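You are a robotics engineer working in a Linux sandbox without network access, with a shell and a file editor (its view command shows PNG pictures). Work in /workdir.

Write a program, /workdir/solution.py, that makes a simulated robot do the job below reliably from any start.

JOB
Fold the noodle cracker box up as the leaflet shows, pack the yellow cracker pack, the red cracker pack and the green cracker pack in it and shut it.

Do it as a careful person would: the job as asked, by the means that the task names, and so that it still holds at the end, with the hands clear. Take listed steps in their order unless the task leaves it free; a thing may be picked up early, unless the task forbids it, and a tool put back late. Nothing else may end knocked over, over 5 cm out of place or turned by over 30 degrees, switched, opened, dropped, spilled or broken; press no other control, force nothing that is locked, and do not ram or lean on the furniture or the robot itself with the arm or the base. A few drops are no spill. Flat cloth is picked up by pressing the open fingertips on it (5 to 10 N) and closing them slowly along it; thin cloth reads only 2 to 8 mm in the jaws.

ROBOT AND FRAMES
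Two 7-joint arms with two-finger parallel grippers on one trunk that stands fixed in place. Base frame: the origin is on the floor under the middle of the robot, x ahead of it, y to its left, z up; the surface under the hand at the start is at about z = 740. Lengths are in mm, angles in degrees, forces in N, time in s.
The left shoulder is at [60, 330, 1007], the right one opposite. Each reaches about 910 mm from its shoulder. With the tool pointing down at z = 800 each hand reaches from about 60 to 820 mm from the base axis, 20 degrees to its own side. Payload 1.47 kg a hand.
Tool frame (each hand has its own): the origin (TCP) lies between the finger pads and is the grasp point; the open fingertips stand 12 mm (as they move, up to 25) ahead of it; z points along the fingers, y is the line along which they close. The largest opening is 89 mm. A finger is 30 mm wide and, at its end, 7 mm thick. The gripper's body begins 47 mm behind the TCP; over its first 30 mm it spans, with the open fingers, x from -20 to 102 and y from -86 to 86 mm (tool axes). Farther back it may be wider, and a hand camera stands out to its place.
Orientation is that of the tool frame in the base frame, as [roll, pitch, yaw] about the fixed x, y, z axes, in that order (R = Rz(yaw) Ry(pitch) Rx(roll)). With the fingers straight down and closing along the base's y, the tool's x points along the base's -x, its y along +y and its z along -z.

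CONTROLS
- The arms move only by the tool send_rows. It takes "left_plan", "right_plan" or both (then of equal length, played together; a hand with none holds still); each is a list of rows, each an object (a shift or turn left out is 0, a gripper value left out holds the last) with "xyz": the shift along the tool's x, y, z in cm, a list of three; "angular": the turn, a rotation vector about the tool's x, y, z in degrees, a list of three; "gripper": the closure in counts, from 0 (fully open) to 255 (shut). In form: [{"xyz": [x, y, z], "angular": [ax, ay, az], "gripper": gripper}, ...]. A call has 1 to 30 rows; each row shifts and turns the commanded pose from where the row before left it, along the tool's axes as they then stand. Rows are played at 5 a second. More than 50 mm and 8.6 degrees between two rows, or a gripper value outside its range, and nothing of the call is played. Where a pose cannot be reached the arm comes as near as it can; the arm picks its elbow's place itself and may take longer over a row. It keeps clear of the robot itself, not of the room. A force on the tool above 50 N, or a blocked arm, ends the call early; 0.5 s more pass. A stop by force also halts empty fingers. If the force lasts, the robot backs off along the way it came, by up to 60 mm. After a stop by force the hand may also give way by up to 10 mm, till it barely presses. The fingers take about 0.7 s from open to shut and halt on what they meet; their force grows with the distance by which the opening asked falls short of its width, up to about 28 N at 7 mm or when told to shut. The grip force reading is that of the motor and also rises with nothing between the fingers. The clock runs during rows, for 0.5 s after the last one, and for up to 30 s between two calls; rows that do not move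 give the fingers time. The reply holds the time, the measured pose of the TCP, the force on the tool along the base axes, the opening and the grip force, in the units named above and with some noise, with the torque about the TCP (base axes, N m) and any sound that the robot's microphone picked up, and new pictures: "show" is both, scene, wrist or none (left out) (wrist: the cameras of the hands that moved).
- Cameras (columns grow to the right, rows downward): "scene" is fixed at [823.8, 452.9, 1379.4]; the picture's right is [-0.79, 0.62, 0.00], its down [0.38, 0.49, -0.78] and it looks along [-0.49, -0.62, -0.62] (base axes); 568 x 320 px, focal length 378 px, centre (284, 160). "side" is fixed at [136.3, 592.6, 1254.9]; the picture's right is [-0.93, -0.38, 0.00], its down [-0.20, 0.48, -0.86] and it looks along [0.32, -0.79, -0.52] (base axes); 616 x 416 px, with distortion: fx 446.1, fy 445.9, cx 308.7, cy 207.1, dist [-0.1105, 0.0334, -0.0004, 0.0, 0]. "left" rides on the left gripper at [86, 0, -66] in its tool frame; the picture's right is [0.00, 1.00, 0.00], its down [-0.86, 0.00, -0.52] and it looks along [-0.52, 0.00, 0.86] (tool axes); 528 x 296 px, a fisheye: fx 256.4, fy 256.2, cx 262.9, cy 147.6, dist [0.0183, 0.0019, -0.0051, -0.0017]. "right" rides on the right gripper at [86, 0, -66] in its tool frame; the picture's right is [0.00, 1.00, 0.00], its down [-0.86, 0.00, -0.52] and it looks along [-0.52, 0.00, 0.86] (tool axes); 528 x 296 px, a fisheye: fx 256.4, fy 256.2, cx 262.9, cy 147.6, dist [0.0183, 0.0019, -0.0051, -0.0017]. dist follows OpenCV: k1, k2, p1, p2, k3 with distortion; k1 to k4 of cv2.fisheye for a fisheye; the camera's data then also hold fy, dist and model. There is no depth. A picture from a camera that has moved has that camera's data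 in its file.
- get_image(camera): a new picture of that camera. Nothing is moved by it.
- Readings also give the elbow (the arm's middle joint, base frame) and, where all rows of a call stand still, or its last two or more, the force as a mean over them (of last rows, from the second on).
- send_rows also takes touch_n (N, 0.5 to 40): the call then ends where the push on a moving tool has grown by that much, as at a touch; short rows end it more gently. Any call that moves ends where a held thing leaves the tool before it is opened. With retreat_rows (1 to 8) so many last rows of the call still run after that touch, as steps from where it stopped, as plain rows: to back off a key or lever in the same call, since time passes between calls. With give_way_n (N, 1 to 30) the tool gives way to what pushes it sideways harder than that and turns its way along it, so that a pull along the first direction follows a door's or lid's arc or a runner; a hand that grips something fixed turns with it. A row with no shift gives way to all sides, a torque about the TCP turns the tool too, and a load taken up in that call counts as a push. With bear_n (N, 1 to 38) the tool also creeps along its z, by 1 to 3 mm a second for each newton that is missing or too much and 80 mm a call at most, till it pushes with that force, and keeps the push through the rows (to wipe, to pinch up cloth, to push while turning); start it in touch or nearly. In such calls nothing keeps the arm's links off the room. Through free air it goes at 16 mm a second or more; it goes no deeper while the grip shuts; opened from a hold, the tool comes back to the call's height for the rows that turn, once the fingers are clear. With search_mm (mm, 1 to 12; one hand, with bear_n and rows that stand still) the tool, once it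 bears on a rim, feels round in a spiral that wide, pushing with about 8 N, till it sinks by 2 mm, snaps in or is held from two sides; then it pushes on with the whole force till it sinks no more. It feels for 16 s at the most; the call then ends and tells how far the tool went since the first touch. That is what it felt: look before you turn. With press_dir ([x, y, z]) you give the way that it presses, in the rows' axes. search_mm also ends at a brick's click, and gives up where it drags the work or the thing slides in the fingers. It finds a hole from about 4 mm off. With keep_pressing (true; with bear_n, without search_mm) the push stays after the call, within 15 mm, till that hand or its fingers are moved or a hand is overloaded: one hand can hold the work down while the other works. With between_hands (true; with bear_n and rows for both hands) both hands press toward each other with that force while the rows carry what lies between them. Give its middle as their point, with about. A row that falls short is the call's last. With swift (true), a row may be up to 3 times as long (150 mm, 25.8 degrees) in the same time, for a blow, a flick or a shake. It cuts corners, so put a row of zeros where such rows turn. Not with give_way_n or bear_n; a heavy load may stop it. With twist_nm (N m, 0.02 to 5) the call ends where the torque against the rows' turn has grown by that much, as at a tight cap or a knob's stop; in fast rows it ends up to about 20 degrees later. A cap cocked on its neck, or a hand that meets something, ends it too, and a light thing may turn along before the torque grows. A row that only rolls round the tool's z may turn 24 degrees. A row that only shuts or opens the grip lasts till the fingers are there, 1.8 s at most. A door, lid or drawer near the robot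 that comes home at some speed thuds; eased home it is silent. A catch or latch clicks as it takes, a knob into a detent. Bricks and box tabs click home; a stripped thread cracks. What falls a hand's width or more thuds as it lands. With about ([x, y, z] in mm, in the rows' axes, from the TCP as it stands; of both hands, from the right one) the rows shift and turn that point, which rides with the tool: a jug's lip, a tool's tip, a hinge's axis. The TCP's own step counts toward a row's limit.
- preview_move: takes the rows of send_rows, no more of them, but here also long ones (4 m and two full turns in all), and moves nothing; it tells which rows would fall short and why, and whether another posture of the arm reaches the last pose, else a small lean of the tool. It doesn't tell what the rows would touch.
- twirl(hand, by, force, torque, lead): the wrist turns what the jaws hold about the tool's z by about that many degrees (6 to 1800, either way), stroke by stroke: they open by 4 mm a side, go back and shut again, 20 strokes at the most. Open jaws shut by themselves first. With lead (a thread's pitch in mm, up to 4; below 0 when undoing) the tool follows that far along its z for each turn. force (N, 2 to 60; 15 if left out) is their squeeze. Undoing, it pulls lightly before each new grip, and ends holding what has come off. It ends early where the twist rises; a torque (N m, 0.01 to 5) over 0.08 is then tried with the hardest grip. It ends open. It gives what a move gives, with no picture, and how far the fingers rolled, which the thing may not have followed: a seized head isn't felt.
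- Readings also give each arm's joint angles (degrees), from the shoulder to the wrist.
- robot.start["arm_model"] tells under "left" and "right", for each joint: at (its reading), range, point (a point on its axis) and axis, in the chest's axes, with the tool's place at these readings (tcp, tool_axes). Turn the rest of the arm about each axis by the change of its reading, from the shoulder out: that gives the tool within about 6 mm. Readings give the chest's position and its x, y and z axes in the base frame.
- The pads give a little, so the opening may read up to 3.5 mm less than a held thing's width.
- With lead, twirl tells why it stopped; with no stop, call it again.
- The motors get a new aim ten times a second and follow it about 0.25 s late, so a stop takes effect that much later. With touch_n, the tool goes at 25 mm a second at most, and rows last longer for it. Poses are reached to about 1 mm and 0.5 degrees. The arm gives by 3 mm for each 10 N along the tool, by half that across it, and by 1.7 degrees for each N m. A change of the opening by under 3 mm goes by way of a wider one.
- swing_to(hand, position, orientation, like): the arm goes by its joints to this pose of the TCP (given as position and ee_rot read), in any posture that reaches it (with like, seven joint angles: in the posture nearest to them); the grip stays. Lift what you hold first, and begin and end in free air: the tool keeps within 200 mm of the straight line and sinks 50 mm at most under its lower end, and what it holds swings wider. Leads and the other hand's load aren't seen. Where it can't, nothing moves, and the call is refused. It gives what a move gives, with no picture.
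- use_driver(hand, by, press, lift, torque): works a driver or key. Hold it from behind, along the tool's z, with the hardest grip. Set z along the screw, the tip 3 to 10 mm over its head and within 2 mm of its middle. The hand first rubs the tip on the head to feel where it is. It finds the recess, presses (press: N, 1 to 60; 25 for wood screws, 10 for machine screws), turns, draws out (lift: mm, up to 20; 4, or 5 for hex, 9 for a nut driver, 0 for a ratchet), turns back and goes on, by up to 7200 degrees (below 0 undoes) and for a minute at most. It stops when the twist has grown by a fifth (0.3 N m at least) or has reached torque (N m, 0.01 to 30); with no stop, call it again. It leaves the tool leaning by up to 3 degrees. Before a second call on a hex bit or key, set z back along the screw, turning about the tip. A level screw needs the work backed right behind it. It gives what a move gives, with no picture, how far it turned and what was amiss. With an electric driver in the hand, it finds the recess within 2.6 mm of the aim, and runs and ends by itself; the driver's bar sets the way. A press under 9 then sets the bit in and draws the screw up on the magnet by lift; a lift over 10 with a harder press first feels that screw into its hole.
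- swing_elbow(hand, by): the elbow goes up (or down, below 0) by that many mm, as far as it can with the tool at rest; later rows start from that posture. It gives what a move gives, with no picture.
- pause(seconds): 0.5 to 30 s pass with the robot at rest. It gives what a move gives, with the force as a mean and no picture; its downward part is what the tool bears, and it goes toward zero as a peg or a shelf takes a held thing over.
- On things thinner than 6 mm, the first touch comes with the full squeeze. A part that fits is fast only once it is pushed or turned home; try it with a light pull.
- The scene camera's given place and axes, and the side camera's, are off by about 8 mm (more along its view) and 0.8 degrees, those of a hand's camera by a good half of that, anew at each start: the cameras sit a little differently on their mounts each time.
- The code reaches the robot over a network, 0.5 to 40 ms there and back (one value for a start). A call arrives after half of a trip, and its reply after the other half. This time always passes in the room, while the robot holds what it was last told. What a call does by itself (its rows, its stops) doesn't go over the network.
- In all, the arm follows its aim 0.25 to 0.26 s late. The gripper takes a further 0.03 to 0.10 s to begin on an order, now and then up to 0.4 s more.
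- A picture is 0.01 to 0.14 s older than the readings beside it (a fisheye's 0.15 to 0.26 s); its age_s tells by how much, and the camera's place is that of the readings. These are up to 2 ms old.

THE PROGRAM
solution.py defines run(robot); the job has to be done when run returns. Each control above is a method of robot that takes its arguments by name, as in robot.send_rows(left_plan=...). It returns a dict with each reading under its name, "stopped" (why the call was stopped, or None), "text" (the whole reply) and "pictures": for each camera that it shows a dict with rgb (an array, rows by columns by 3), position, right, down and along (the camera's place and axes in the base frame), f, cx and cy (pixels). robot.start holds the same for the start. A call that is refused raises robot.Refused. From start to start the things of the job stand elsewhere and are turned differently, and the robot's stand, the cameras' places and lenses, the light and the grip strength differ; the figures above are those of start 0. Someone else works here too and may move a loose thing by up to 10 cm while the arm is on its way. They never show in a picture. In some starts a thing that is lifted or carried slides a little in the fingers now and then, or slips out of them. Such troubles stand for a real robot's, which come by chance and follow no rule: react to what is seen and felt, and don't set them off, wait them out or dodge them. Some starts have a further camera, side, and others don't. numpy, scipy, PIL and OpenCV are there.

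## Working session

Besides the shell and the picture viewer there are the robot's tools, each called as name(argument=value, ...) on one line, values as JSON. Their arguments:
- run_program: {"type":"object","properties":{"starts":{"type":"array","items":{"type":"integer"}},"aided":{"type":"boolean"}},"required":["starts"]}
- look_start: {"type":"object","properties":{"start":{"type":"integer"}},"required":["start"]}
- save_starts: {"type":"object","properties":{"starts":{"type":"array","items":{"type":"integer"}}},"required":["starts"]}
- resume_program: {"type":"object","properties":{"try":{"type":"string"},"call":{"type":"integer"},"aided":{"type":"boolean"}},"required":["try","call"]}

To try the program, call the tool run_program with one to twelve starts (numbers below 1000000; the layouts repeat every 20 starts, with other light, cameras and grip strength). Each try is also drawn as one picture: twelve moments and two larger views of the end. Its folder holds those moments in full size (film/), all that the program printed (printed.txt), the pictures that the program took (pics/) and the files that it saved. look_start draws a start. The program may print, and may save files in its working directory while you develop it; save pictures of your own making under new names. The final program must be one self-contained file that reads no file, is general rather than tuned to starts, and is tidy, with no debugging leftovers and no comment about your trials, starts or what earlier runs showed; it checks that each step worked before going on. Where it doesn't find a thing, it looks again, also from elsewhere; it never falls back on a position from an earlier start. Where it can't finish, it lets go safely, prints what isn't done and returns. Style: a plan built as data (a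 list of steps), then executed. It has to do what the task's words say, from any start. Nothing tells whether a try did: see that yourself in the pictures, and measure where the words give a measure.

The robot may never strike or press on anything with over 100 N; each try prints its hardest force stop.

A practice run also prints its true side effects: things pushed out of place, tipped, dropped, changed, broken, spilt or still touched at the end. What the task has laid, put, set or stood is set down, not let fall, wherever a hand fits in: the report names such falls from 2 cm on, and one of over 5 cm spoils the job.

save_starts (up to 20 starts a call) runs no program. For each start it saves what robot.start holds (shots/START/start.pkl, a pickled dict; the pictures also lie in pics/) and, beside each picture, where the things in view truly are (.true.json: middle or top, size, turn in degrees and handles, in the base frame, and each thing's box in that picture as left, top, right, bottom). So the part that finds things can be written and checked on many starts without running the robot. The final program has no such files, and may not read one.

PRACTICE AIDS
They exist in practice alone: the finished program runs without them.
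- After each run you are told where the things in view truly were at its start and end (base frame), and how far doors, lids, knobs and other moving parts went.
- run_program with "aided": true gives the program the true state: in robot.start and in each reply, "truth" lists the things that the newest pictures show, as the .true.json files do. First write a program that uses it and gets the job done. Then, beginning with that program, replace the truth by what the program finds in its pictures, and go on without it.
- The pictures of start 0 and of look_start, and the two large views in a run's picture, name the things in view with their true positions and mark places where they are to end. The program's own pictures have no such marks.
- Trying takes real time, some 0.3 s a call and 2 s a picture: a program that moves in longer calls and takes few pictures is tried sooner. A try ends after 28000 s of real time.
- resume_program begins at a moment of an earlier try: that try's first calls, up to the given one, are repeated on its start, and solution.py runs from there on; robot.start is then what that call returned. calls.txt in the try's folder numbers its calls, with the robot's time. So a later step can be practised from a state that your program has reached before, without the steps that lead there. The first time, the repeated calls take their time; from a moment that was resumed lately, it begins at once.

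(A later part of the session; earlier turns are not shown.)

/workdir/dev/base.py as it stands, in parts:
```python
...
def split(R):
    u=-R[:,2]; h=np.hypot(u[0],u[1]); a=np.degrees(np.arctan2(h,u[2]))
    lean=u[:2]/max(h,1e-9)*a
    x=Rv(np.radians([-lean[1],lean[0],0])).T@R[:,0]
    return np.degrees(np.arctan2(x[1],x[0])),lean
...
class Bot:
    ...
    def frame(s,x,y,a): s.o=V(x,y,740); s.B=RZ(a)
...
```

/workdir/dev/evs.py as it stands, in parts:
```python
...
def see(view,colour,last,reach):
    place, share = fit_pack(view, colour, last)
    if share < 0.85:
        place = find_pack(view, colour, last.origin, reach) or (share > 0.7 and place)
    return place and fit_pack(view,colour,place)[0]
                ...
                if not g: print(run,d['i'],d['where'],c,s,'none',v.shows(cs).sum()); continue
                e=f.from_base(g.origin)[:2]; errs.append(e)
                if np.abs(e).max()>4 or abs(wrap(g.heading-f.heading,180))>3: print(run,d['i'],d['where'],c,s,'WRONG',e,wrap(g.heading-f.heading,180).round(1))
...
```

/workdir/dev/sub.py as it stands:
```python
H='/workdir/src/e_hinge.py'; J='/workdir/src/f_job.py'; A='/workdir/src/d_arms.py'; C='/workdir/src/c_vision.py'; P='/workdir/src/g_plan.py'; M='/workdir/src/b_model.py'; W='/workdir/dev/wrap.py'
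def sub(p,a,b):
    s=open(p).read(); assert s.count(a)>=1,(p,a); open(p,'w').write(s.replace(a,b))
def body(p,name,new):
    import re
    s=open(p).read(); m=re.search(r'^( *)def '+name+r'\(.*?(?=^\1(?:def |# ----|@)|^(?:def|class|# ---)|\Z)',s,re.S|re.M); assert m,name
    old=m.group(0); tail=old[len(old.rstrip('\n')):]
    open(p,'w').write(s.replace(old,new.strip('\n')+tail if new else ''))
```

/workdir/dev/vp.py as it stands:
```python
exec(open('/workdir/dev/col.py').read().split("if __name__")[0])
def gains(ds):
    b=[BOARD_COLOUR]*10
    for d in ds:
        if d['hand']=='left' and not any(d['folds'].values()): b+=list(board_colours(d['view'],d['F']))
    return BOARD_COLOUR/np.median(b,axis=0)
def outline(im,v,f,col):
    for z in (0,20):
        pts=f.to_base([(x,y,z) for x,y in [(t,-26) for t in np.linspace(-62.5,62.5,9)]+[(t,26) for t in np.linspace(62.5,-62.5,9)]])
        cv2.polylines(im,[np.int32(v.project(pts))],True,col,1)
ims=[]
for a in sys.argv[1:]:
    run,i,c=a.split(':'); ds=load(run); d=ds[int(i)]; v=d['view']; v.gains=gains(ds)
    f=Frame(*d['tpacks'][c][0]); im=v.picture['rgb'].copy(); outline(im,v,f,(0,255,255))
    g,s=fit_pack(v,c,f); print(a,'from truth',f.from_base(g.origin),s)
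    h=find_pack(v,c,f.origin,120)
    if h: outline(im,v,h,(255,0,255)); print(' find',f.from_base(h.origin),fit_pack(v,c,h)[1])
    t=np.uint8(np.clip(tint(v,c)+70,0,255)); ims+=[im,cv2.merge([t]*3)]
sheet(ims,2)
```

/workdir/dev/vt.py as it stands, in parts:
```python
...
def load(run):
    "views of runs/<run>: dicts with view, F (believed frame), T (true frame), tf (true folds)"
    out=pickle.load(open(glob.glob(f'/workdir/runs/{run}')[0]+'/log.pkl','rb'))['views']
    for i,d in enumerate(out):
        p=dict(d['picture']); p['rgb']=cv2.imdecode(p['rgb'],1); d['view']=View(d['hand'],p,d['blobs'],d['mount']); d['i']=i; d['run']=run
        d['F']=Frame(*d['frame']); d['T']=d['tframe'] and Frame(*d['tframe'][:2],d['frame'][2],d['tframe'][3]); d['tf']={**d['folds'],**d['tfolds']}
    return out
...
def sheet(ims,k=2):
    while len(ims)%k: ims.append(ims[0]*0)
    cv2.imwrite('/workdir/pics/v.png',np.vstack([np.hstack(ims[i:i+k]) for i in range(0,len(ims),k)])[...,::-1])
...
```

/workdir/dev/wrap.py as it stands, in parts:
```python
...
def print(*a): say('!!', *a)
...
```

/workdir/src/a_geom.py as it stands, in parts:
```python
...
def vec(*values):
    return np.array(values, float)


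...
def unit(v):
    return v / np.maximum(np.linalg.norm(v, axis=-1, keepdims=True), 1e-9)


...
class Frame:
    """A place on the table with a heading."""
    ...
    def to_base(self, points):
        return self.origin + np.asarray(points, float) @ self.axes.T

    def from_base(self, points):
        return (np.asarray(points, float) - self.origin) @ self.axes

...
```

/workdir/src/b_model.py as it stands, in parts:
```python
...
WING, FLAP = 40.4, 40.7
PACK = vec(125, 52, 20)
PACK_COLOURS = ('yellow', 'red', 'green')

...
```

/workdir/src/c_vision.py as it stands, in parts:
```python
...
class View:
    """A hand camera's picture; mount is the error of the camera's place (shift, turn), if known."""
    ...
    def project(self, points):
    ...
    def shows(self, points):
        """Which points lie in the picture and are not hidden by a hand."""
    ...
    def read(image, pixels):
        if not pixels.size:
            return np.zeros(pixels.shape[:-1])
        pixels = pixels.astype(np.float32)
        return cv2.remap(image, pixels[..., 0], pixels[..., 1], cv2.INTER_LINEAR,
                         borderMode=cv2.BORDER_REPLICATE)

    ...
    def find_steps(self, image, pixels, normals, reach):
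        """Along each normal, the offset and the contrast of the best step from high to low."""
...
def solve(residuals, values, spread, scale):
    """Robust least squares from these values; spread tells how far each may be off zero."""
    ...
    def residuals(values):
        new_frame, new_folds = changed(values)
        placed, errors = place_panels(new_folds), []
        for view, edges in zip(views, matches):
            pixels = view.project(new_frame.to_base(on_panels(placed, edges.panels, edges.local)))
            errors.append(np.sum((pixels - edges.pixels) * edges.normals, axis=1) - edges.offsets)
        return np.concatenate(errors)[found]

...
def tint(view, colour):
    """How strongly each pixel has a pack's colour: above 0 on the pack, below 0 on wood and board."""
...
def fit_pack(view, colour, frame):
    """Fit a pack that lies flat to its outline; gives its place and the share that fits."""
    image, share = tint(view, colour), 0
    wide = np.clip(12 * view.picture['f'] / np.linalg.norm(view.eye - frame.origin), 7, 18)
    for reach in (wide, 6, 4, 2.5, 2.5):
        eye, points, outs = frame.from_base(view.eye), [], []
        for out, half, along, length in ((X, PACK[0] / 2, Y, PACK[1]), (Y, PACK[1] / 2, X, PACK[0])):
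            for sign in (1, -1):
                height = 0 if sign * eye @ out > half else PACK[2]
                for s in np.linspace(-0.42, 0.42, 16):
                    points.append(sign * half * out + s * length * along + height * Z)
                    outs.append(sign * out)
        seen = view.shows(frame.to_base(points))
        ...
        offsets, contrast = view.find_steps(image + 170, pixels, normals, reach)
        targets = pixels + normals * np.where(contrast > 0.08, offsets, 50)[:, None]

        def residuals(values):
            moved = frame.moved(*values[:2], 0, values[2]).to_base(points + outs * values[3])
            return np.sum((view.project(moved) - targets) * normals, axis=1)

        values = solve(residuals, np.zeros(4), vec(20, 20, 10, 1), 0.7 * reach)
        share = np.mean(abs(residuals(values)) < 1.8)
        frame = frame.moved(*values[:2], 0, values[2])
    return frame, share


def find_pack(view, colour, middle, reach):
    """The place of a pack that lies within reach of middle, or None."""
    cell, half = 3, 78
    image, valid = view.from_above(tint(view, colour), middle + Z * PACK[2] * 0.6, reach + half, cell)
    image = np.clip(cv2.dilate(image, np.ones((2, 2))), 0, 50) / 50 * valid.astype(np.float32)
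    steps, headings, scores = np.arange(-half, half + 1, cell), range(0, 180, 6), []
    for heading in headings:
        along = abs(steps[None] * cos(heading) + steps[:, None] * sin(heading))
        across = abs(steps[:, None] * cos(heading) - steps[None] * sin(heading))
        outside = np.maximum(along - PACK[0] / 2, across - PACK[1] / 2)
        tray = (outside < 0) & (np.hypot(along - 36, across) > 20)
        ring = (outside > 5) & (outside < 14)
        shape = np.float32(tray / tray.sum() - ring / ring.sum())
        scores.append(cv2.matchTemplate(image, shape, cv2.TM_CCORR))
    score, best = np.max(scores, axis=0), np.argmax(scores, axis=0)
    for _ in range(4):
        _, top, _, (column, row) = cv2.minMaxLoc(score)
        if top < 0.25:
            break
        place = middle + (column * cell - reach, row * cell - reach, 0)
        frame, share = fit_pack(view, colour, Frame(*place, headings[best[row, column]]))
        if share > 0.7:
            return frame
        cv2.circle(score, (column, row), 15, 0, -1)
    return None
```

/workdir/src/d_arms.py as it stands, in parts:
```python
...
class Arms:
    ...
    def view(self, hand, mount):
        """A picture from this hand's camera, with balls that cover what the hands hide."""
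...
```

View /workdir/pics/v.png

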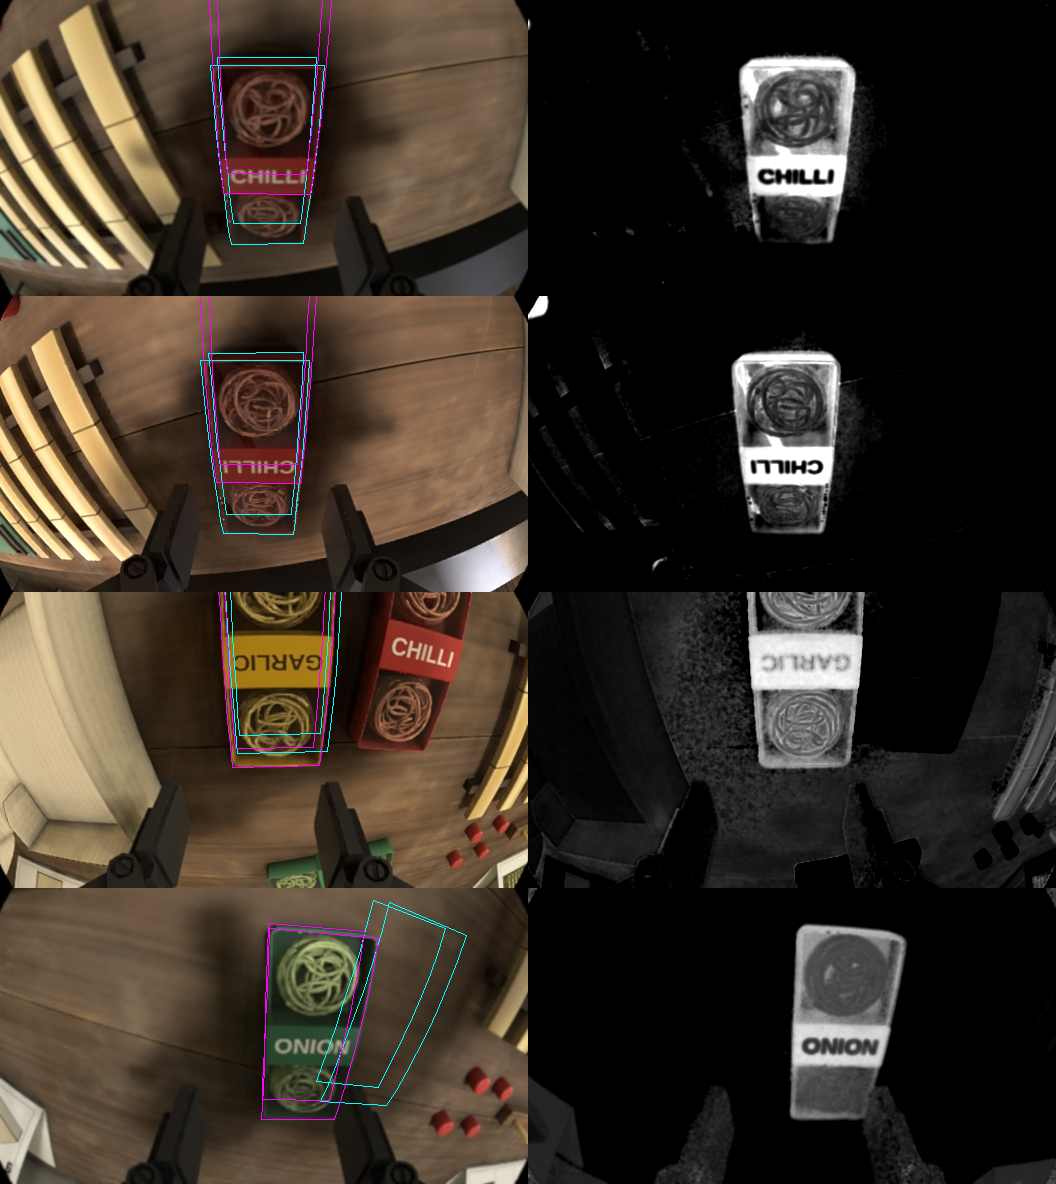

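```bash
cd /workdir; cat > dev/vp2.py <<'E'
exec(open('/workdir/dev/vp.py').read().split("ims=[]")[0])
ims=[]
rec=[]
_fs=View.find_steps
def fs(self,image,pixels,normals,reach):
    o,c=_fs(self,image,pixels,normals,reach); rec.append((pixels,normals,o,c)); return o,c
View.find_steps=fs
for a in sys.argv[1:]:
    run,i,c=a.split(':'); ds=load(run); d=ds[int(i)]; v=d['view']; v.gains=gains(ds)
    f=Frame(*d['tpacks'][c][0]); g,s=fit_pack(v,c,f); p,n,o,k=rec[-1]
    t=cv2.merge([np.uint8(np.clip(tint(v,c)+70,0,255))]*3); sc=3
    m=np.int32(p.mean(0)); x0=max(m[0]-90,0); y0=int(np.clip(m[1]-110,0,296-220))
    for im in (v.picture['rgb'],t):
        im=cv2.resize(im[y0:y0+220,x0:x0+180],None,fx=sc,fy=sc,interpolation=cv2.INTER_CUBIC)
        for q,oo,kk in zip(p,o,k): cv2.circle(im,tuple(np.int32((q-(x0,y0)+.5)*sc)),2,(0,255,0) if kk>.08 and abs(oo)<1.8 else (255,0,0) if kk>.08 else (0,100,255),-1)
        ims.append(im)
    print(np.round(o,1),np.round(k,2))
sheet(ims,4)
E
python3 dev/vp2.py 055_start51:59:red 056_start21:58:red
```

```text
[-3.2 -3.2 -3.1 -2.9 -3.1 -3.1 -3.1 -3.2 -3.2 -2.8 -2.3 -1.7 -1.8 -2.  -2.8 -2.3 -0.5  0.8  0.3  0.6  1.4  1.5  2.4  1.7  2.4  1.4  1.5  1.2  1.8  1.9  1.7 -0.4  2.2  2.1  1.9  2.1  1.6  2.   2.5
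  2.8  2.4  2.5  2.2  2.   0.9  0.6  0.6  0.7  1.7  1.8  1.9  2.1  2.   1.3  2.6  2.7  2.7  2.9 -3.   2.2] [0.   0.   0.15 0.19 0.17 0.21 0.14 0.   0.   0.12 0.23 0.3  0.26 0.27 0.24 0.24 0.43 0.51 0.35 0.39 0.36 0.41 0.31 0.37 0.48 0.33 0.39 0.34 0.41 0.42 0.33 0.31 0.41 0.37 0.41 0.43 0.42 0.35 0.47
 0.48 0.39 0.47 0.4  0.42 0.38 0.35 0.38 0.38 0.43 0.43 0.41 0.44 0.38 0.32 0.42 0.43 0.4  0.38 0.04 0.38]
[-0.3  0.7  0.5  1.   0.9  0.9  0.9  1.1  0.6  0.7  0.4 -2.3  0.3 -0.7 -1.1 -1.2 -1.4 -1.6 -1.5 -1.7 -1.5 -1.5 -1.6 -1.6 -1.5 -1.4 -1.5 -1.7 -1.7 -1.6 -1.9 -1.8  0.9 -2.1  1.   1.   1.7  1.3  1.5
  1.9  1.8  1.7  1.3  1.1  1.1  1.4  1.1  1.1  1.5  1.6  1.6  1.5  1.5  1.4  1.3  1.5  1.4  1.4  1.4  1. ] [0.41 0.41 0.47 0.4  0.5  0.41 0.45 0.43 0.36 0.36 0.43 0.27 0.44 0.42 0.43 0.56 0.35 0.4  0.39 0.35 0.37 0.35 0.31 0.33 0.33 0.3  0.32 0.33 0.28 0.27 0.27 0.21 0.35 0.25 0.41 0.42 0.31 0.44 0.52
 0.53 0.52 0.48 0.46 0.44 0.4  0.44 0.44 0.5  0.39 0.43 0.41 0.46 0.44 0.51 0.41 0.48 0.42 0.38 0.33 0.45]
```

View /workdir/pics/v.png

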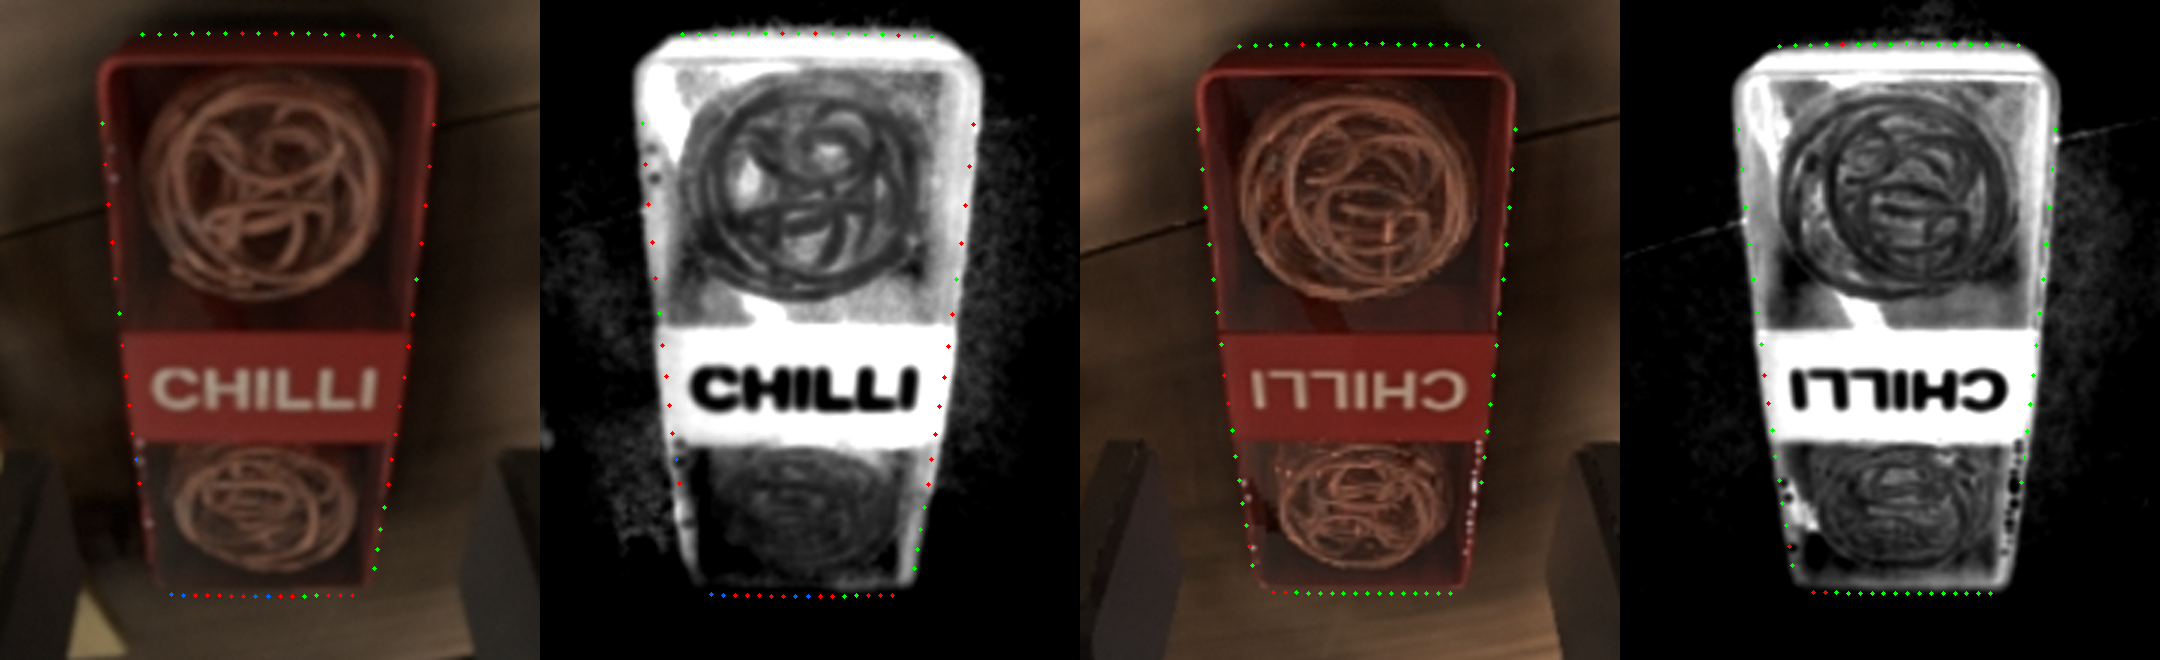

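```bash
cd /workdir; cat > /tmp/e2.py <<'E'
exec(open('/workdir/dev/sub.py').read())
sub(C,"""    wide = np.clip(12 * view.picture['f'] / np.linalg.norm(view.eye - frame.origin), 7, 18)
    for reach in (wide, 6, 4, 2.5, 2.5):""","""    scale = np.clip(view.picture['f'] / np.linalg.norm(view.eye - frame.origin), 1, 1.7)
    for reach in scale * vec(10, 6, 4, 2.5, 2.5):""")
sub(C,"share = np.mean(abs(residuals(values)) < 1.8)\n        frame = frame.moved","share = np.sum(abs(residuals(values)) < 1.8 * scale) / (seen.sum() + 0.15 * np.sum(~seen))\n        frame = frame.moved")
sub(C,"""    for _ in range(4):
        _, top, _, (column, row) = cv2.minMaxLoc(score)
        if top < 0.25:
            break""","""    found, least = None, 0.68
    for _ in range(4):
        _, top, _, (column, row) = cv2.minMaxLoc(score)
        if top < 0.25 or least > 0.9:
            break""")
sub(C,"""        if share > 0.7:
            return frame
        cv2.circle(score, (column, row), 15, 0, -1)
    return None""","""        if share > least:
            found, least = frame, share
        cv2.circle(score, (column, row), 15, 0, -1)
    return found""")
E
python3 /tmp/e2.py;  python3 dev/evs.py '05[356]' | grep -v 'carry.*none' | tail -50; python3 dev/evp.py | tail
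```

```text
053_start25 69 carry_pack:1441 yellow 10 WRONG [ 2.26 -4.37] 0.4
053_start25 69 carry_pack:1441 yellow 30 WRONG [ 2.27 -4.37] 0.4
053_start27 55 carry_pack:1441 yellow 3 WRONG [33.09 -0.59] -0.2
053_start27 55 carry_pack:1441 yellow 10 WRONG [33.22 -0.59] -0.2
053_start30 51 carry_pack:1441 yellow 3 WRONG [27.5  -2.11] -0.1
053_start30 51 carry_pack:1441 yellow 30 WRONG [27.55 -2.06] -0.2
053_start38 62 pick_pack:1403 green 3 WRONG [47.28  0.05] -0.8
053_start38 62 pick_pack:1403 green 10 WRONG [47.26  0.07] -0.8
053_start38 62 pick_pack:1403 green 30 WRONG [47.27  0.06] -0.8
053_start38 63 pick_pack:1403 red 3 none 4
053_start38 63 pick_pack:1403 red 10 none 4
053_start38 63 pick_pack:1403 red 30 none 4
053_start38 65 pick_pack:1403 green 3 WRONG [47.87  0.29] -0.9
053_start38 68 carry_pack:1441 yellow 10 WRONG [-48.37   0.78] -0.2
053_start38 68 carry_pack:1441 yellow 30 WRONG [-48.43   0.76] -0.3
055_start40 59 carry_pack:1466 yellow 3 WRONG [48.84  0.28] 0.8
055_start40 59 carry_pack:1466 yellow 10 WRONG [48.92  0.07] 0.3
055_start43 71 carry_pack:1466 yellow 3 WRONG [49.01 -1.77] 1.1
055_start43 71 carry_pack:1466 yellow 10 WRONG [48.98 -1.77] 1.1
055_start43 71 carry_pack:1466 yellow 30 WRONG [ 7.47 -2.05] -0.1
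055_start44 66 pick_pack:1427 green 3 WRONG [47.85  0.17] 0.2
055_start44 66 pick_pack:1427 green 10 WRONG [47.84  0.17] 0.2
055_start44 66 pick_pack:1427 green 30 WRONG [47.83  0.17] 0.2
055_start49 58 pick_pack:1427 red 10 WRONG [48.17 -1.66] -0.6
055_start49 64 carry_pack:1466 yellow 10 WRONG [-7.46  0.23] -0.3
055_start49 72 carry_pack:1466 yellow 3 WRONG [-49.48   2.06] 0.1
055_start49 72 carry_pack:1466 yellow 10 WRONG [-49.48   2.07] 0.1
055_start49 72 carry_pack:1466 yellow 30 WRONG [-49.49   2.07] 0.1
055_start51 55 pick_pack:1427 red 3 WRONG [-49.33   0.59] -0.6
055_start51 55 pick_pack:1427 red 10 WRONG [-49.33   0.58] -0.6
055_start51 55 pick_pack:1427 red 30 WRONG [-49.33   0.58] -0.6
055_start51 61 pick_pack:1427 red 3 WRONG [-47.85   0.42] -1.2
055_start51 61 pick_pack:1427 red 10 WRONG [-47.85   0.42] -1.2
055_start51 61 pick_pack:1427 red 30 WRONG [-47.85   0.42] -1.2
055_start57 51 pick_pack:1427 yellow 3 WRONG [-10.19   3.23] -0.4
055_start57 51 pick_pack:1427 yellow 10 WRONG [-10.19   3.23] -0.4
055_start57 51 pick_pack:1427 yellow 30 WRONG [-10.19   3.23] -0.4
055_start57 69 carry_pack:1466 yellow 3 WRONG [49.17 -0.81] -0.6
055_start57 69 carry_pack:1466 yellow 10 WRONG [49.17 -0.81] -0.6
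055_start57 69 carry_pack:1466 yellow 30 WRONG [49.17 -0.81] -0.6
056_start21 84 look_at_pac:1458 red 3 WRONG [47.26  0.47] -0.1
056_start21 84 look_at_pac:1458 red 10 WRONG [47.26  0.47] -0.1
056_start21 84 look_at_pac:1458 red 30 WRONG [47.25  0.45] -0.1
056_start51 77 pick_pack:1471 red 3 WRONG [-48.95   0.65] -0.9
056_start51 77 pick_pack:1471 red 10 WRONG [-48.94   0.64] -0.9
056_start51 77 pick_pack:1471 red 30 WRONG [-48.95   0.65] -0.9
056_start51 88 pick_pack:1471 green 3 WRONG [ 21.52 -43.98] 7.7
056_start51 88 pick_pack:1471 green 10 WRONG [ 21.51 -43.98] 7.7
056_start51 88 pick_pack:1471 green 30 WRONG [ 21.52 -43.98] 7.7
1068 [8.95 2.56]
16 [1.01 1.   1.01] ['yellow WRONG [-55.7  -17.82]']
[70.  1.]
```

```bash
cd /workdir; cat > /tmp/e3.py <<'E'
exec(open('/workdir/dev/sub.py').read())
body(C,'fit_pack','''
def pack_edges(eye):
    """Points on a pack's outline as seen from the eye and on its label's borders, with the way out."""
    points, outs = [], []
    for out, half, along, length in ((X, PACK[0] / 2, Y, PACK[1]), (Y, PACK[1] / 2, X, PACK[0]),
                                     (X, LABEL / 2, Y, PACK[1])):
        for sign in (1, -1):
            height = 0 if half > LABEL / 2 and sign * eye @ out > half else PACK[2]
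            for s in np.linspace(-0.42, 0.42, 16):
                points.append(sign * half * out + s * length * along + height * Z)
                outs.append(sign * out)
    return np.array(points), np.array(outs)


def fit_pack(view, colour, frame):
    """Fit a pack that lies flat to its edges; gives its place and the share that fits."""
    image, share = tint(view, colour), 0
    scale = np.clip(view.picture['f'] / np.linalg.norm(view.eye - frame.origin), 1, 1.7)
    for reach in scale * vec(10, 6, 4, 2.5, 2.5):
        points, outs = pack_edges(frame.from_base(view.eye))
        seen = view.shows(frame.to_base(points))
        if seen.sum() < 36:
            return frame, 0
        points, outs = points[seen], outs[seen]
        pixels = view.project(frame.to_base(points))
        normals = unit(view.project(frame.to_base(points + np.cross(outs, Z))) - pixels)[:, ::-1] * (1, -1)
        normals *= np.sign(np.sum(normals * (view.project(frame.to_base(points + outs)) - pixels),
                                  axis=1))[:, None]
        offsets, contrast = view.find_steps(image + 170, pixels, normals, reach)
        targets = pixels + normals * np.where(contrast > 0.08, offsets, 50)[:, None]

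        def residuals(values):
            moved = frame.moved(*values[:2], 0, values[2]).to_base(points + outs * (*values[3:], 0))
            return np.sum((view.project(moved) - targets) * normals, axis=1)

        values = solve(residuals, np.zeros(5), vec(20, 20, 10, 0.5, 1), 0.7 * reach)
        share = np.sum(abs(residuals(values)) < 1.6 * scale) / (seen.sum() + 0.15 * np.sum(~seen))
        frame = frame.moved(*values[:2], 0, values[2])
    return frame, share
''')
sub(M,"PACK = vec(125, 52, 20)\n","PACK, LABEL = vec(125, 52, 20), 29    # a pack, and the band round its middle\n")
E
python3 /tmp/e3.py; sed -i 's/^                e=f.from_base(g.origin)\[:2\]; errs.append(e)/                e=f.from_base(g.origin)[:2]; errs.append(e); sh.append((fit_pack(v,c,g)[1],c,d["where"][:4],run,d["i"]))/; s/errs=\[\]/errs=[]; sh=[]/' dev/evs.py; cat >> dev/evs.py <<'E'
for c in PACK_COLOURS:
    for w in ('pick','look','carr'): print(c,w,np.percentile([s[0] for s in sh if s[1]==c and s[2]==w],[0,5,25,50]))
print(np.percentile(np.abs(errs),[50,90,97],axis=0))
E
python3 dev/evs.py '05[356]' | grep -v 'carry.*none' | tail -70; python3 dev/evp.py | tail
```

```text
053_start25 69 carry_pack:1441 yellow 3 WRONG [ 0.44 -4.31] 0.0
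053_start25 69 carry_pack:1441 yellow 10 WRONG [ 0.44 -4.31] 0.0
053_start25 69 carry_pack:1441 yellow 30 WRONG [ 0.44 -4.31] 0.0
053_start38 63 pick_pack:1403 red 3 none 4
053_start38 63 pick_pack:1403 red 10 none 4
053_start38 63 pick_pack:1403 red 30 none 4
055_start54 79 carry_pack:1466 yellow 3 WRONG [-0.04  4.01] 0.9
055_start57 51 pick_pack:1427 yellow 3 none 4
055_start57 51 pick_pack:1427 yellow 10 none 4
055_start57 51 pick_pack:1427 yellow 30 none 4
056_start51 88 pick_pack:1471 green 3 WRONG [ 20.84 -43.93] 7.9
056_start51 88 pick_pack:1471 green 10 WRONG [ 20.84 -43.93] 7.9
056_start51 88 pick_pack:1471 green 30 WRONG [ 20.84 -43.94] 7.9
1068 [1.39 2.51]
yellow pick [0.95 0.96 0.98 0.99]
yellow look [0.87 0.9  0.94 0.96]
yellow carr [0.67 0.77 0.81 0.87]
red pick [0.7  0.76 0.82 0.9 ]
red look [0.9  0.95 0.97 1.  ]
red carr [0.72 0.72 0.74 0.78]
green pick [0.82 0.86 0.94 0.99]
green look [0.93 0.98 1.   1.  ]
green carr [0.73 0.73 0.73 0.83]
[[0.61 0.59]
 [1.34 1.46]
 [1.74 1.94]]
[70.  0.]
```

```bash
cd /workdir; cat > dev/evs2.py <<'E'
exec(open('/workdir/dev/vp.py').read().split("ims=[]")[0])
rec=[]; _fp=fit_pack
def fit_pack(v,c,f):
    g,s=_fp(v,c,f); rec.append((g,s)); return g,min(s,0.89)
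false=[];held=[];true=[]
for run in sorted(glob.glob('/workdir/runs/05[356]_*')):
    run=run.split('/')[-1]; ds=load(run); G=gains(ds)
    for d in ds:
        if d['hand']!='left' or not d['where'].startswith(('pick_pack','look_at','search_p','make_room','carry')): continue
        v=d['view']; v.gains=G
        for c,(p,t) in d['tpacks'].items():
            f=Frame(*p)
            if f.origin[2]>770:
                g,s=_fp(v,c,f.moved(4,-5,0,1)); held.append((round(s,2),*f.from_base(g.origin)[:2].round(1))); continue
            rec.clear(); find_pack(v,c,vec(*v.eye[:2],740),250)
            for g,s in rec:
                if np.linalg.norm((g.origin-f.origin)[:2])>14: false.append((round(float(s),2),run,d['i'],c,f.from_base(g.origin)[:2]))
            if d['where'].startswith(('search','make')): true.append(max([s for g,s in rec if np.linalg.norm((g.origin-f.origin)[:2])<=14],default=0))
for x in sorted(false,key=lambda x:-x[0])[:14]: print(x)
held=np.array(held); print(len(held),np.percentile(held,[0,10,50,90,100],axis=0)); print(np.sort(true)[:40])
E
python3 dev/evs2.py;  python3 dev/vp.py 055_start57:51:yellow
```

```text
(0.98, '056_start51', 88, 'green', array([ 20.85, -43.93]))
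(0.8, '053_start22', 4, 'yellow', array([110.17, 274.04]))
(0.78, '053_start22', 0, 'yellow', array([110.18, 274.11]))
(0.78, '053_start22', 8, 'yellow', array([110.43, 274.09]))
(0.78, '053_start30', 50, 'yellow', array([48.2 , -0.35]))
(0.78, '053_start33', 49, 'yellow', array([-48.25,   0.81]))
(0.78, '053_start33', 53, 'yellow', array([-48.76,   0.79]))
(0.77, '055_start49', 59, 'red', array([47.14, -1.18]))
(0.76, '053_start33', 57, 'yellow', array([-48.22,   0.69]))
(0.76, '053_start38', 0, 'red', array([53.35,  0.4 ]))
(0.76, '053_start38', 48, 'yellow', array([-49.27,   0.02]))
(0.76, '055_start49', 52, 'yellow', array([-50.23,   0.07]))
(0.75, '053_start30', 55, 'red', array([48.33, -1.54]))
(0.75, '055_start43', 53, 'yellow', array([50.94, -0.5 ]))
43 [[ 0.56 -2.9  -2.1 ]
 [ 0.71 -1.04 -1.2 ]
 [ 0.87 -0.1  -0.2 ]
 [ 0.91  1.1   1.02]
 [ 0.95  1.6   1.7 ]]
[0. 0. 0. 0. 0. 0. 0. 0. 0. 0. 0. 0. 0. 0. 0. 0. 0. 0. 0. 0. 0. 0. 0. 0. 0. 0. 0. 0. 0. 0. 0. 0. 0. 0. 0. 0. 0. 0. 0. 0.]
055_start57:51:yellow from truth [1.84 3.17 0.  ] 0.5412719891745602
```

```bash
cd /workdir; cat > dev/vp3.py <<'E'
exec(open('/workdir/dev/vp.py').read().split("ims=[]")[0])
rec=[]; _fp=fit_pack
def fit_pack(v,c,f):
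    g,s=_fp(v,c,f); rec.append((g,s,f)); return g,min(s,0.89)
ims=[]
for a in sys.argv[1:]:
    run,i,c=a.split(':'); ds=load(run); d=ds[int(i)]; v=d['view']; v.gains=gains(ds); rec.clear()
    T=Frame(*d['tpacks'][c][0])
    find_pack(v,c,vec(*v.eye[:2],740),250); im=v.picture['rgb'].copy()
    for g,s,f in rec: outline(im,v,g,(255,0,255)); print(a,T.from_base(f.origin),T.from_base(g.origin),s)
    t=np.uint8(np.clip(tint(v,c)+70,0,255)); ims+=[im,cv2.merge([t]*3)]
sheet(ims,2)
E
python3 dev/vp3.py 055_start57:51:yellow 053_start22:4:yellow
```

```text
055_start57:51:yellow [-20.79   2.29   0.  ] [-23.75   3.36   0.  ] 0.517464424320828
055_start57:51:yellow [-65.73  -1.5    0.  ] [-59.1    3.57   0.  ] 0.6338426711941143
055_start57:51:yellow [24.25  0.08  0.  ] [25.23  3.01  0.  ] 0.616822429906542
053_start22:4:yellow [113.66 278.     0.  ] [110.17 274.04   0.  ] 0.8020833333333334
053_start22:4:yellow [-29.86 265.94   0.  ] [-32.42 260.62   0.  ] 0.625
053_start22:4:yellow [ 12.84 204.06   0.  ] [ 11.04 196.61   0.  ] 0.2604166666666667
053_start22:4:yellow [ 84.45 211.59   0.  ] [ 80.24 203.86   0.  ] 0.2916666666666667
```

View /workdir/pics/v.png

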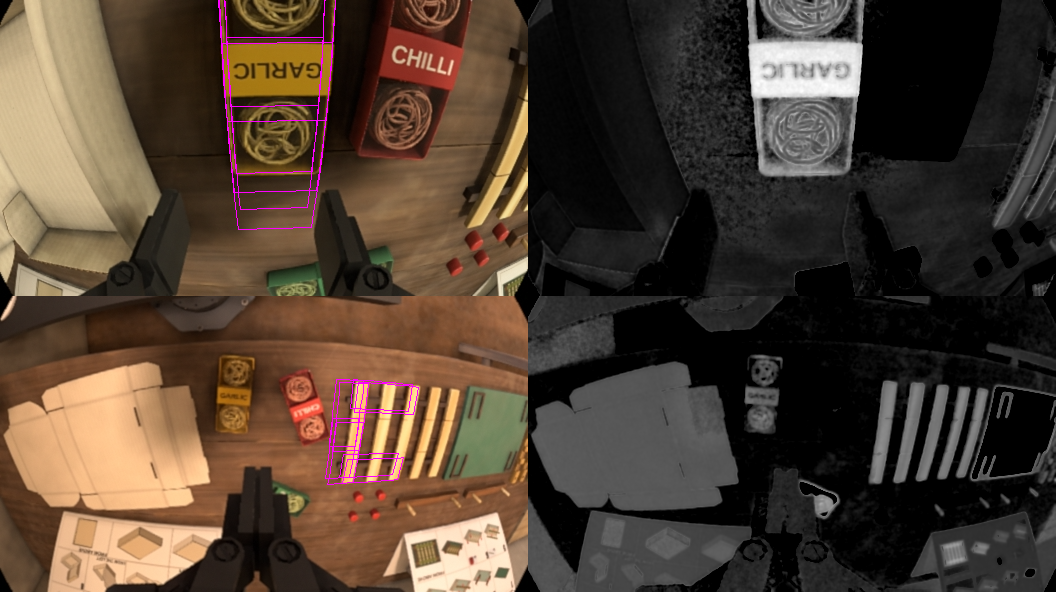

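```bash
cd /workdir; sed -i "s/board_colours(d\['view'\],d\['F'\])/board_colours(d['view'],d['T'] or d['F'])/" dev/vp.py dev/evs.py; sed -i 's/scale \* vec(10, 6, 4, 2.5, 2.5)/scale * vec(13, 9, 6, 4, 2.5, 2.5)/' src/c_vision.py; (python3 dev/evs2.py > /tmp/o1 &  python3 dev/evs.py '05[356]' | grep -v 'carry.*none' | tail -70; wait); cat /tmp/o1;  python3 dev/evp.py | tail
```

```text
053_start25 69 carry_pack:1441 yellow 3 WRONG [ 0.44 -4.31] 0.0
053_start25 69 carry_pack:1441 yellow 10 WRONG [ 0.45 -4.31] 0.0
053_start25 69 carry_pack:1441 yellow 30 WRONG [ 0.44 -4.31] 0.1
053_start38 63 pick_pack:1403 red 3 none 4
053_start38 63 pick_pack:1403 red 10 none 4
053_start38 63 pick_pack:1403 red 30 none 4
055_start54 79 carry_pack:1466 yellow 3 WRONG [-0.09  4.05] 0.6
055_start54 79 carry_pack:1466 yellow 10 WRONG [-0.05  4.02] 1.0
055_start57 51 pick_pack:1427 yellow 3 WRONG [-10.38   3.22] -0.5
055_start57 51 pick_pack:1427 yellow 10 WRONG [-10.39   3.22] -0.5
055_start57 51 pick_pack:1427 yellow 30 WRONG [-10.38   3.22] -0.5
056_start51 88 pick_pack:1471 green 3 WRONG [ 20.84 -43.94] 7.9
056_start51 88 pick_pack:1471 green 10 WRONG [ 20.84 -43.92] 7.9
056_start51 88 pick_pack:1471 green 30 WRONG [ 20.84 -43.93] 7.9
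1068 [1.49 2.51]
yellow pick [0.91 0.96 0.98 0.99]
yellow look [0.86 0.9  0.94 0.96]
yellow carr [0.72 0.76 0.81 0.87]
red pick [0.7  0.76 0.82 0.9 ]
red look [0.9  0.95 0.97 1.  ]
red carr [0.72 0.72 0.73 0.78]
green pick [0.82 0.86 0.94 0.99]
green look [0.92 0.98 1.   1.  ]
green carr [0.73 0.73 0.73 0.83]
[[0.61 0.6 ]
 [1.38 1.47]
 [1.76 1.97]]
(0.98, '056_start51', 88, 'green', array([ 20.85, -43.92]))
(0.79, '053_start38', 49, 'yellow', array([-49.75,   0.79]))
(0.78, '053_start30', 50, 'yellow', array([48.23, -0.38]))
(0.78, '053_start33', 49, 'yellow', array([-48.23,   0.79]))
(0.78, '053_start33', 53, 'yellow', array([-48.77,   0.79]))
(0.78, '053_start33', 57, 'yellow', array([-48.22,   0.7 ]))
(0.76, '053_start38', 48, 'yellow', array([-49.28,   0.01]))
(0.76, '055_start49', 52, 'yellow', array([-50.24,   0.1 ]))
(0.76, '055_start57', 54, 'yellow', array([49.99,  0.26]))
(0.75, '053_start30', 55, 'red', array([48.35, -1.56]))
(0.75, '053_start38', 0, 'red', array([53.32,  0.44]))
(0.75, '055_start43', 53, 'yellow', array([50.95, -0.52]))
(0.75, '055_start43', 72, 'red', array([-50.26,  -0.8 ]))
(0.75, '055_start44', 51, 'yellow', array([-49.14,   0.75]))
43 [[ 0.64 -1.5  -2.1 ]
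 [ 0.72 -0.8  -1.28]
 [ 0.87 -0.1  -0.2 ]
 [ 0.91  1.1   1.02]
 [ 0.95  1.6   1.8 ]]
[0. 0. 0. 0. 0. 0. 0. 0. 0. 0. 0. 0. 0. 0. 0. 0. 0. 0. 0. 0. 0. 0. 0. 0. 0. 0. 0. 0. 0. 0. 0. 0. 0. 0. 0. 0. 0. 0. 0. 0.]
[70.  0.]
```

```bash
cd /workdir; sed -i 's/found, least = None, 0.68/found, least = None, 0.63/' src/c_vision.py; sed -i 's/or (share > 0.7 and place)/or (share > 0.68 and place)/' src/f_job.py; ./mk.sh dev 0 99 4
```

```text
1849 lines
```

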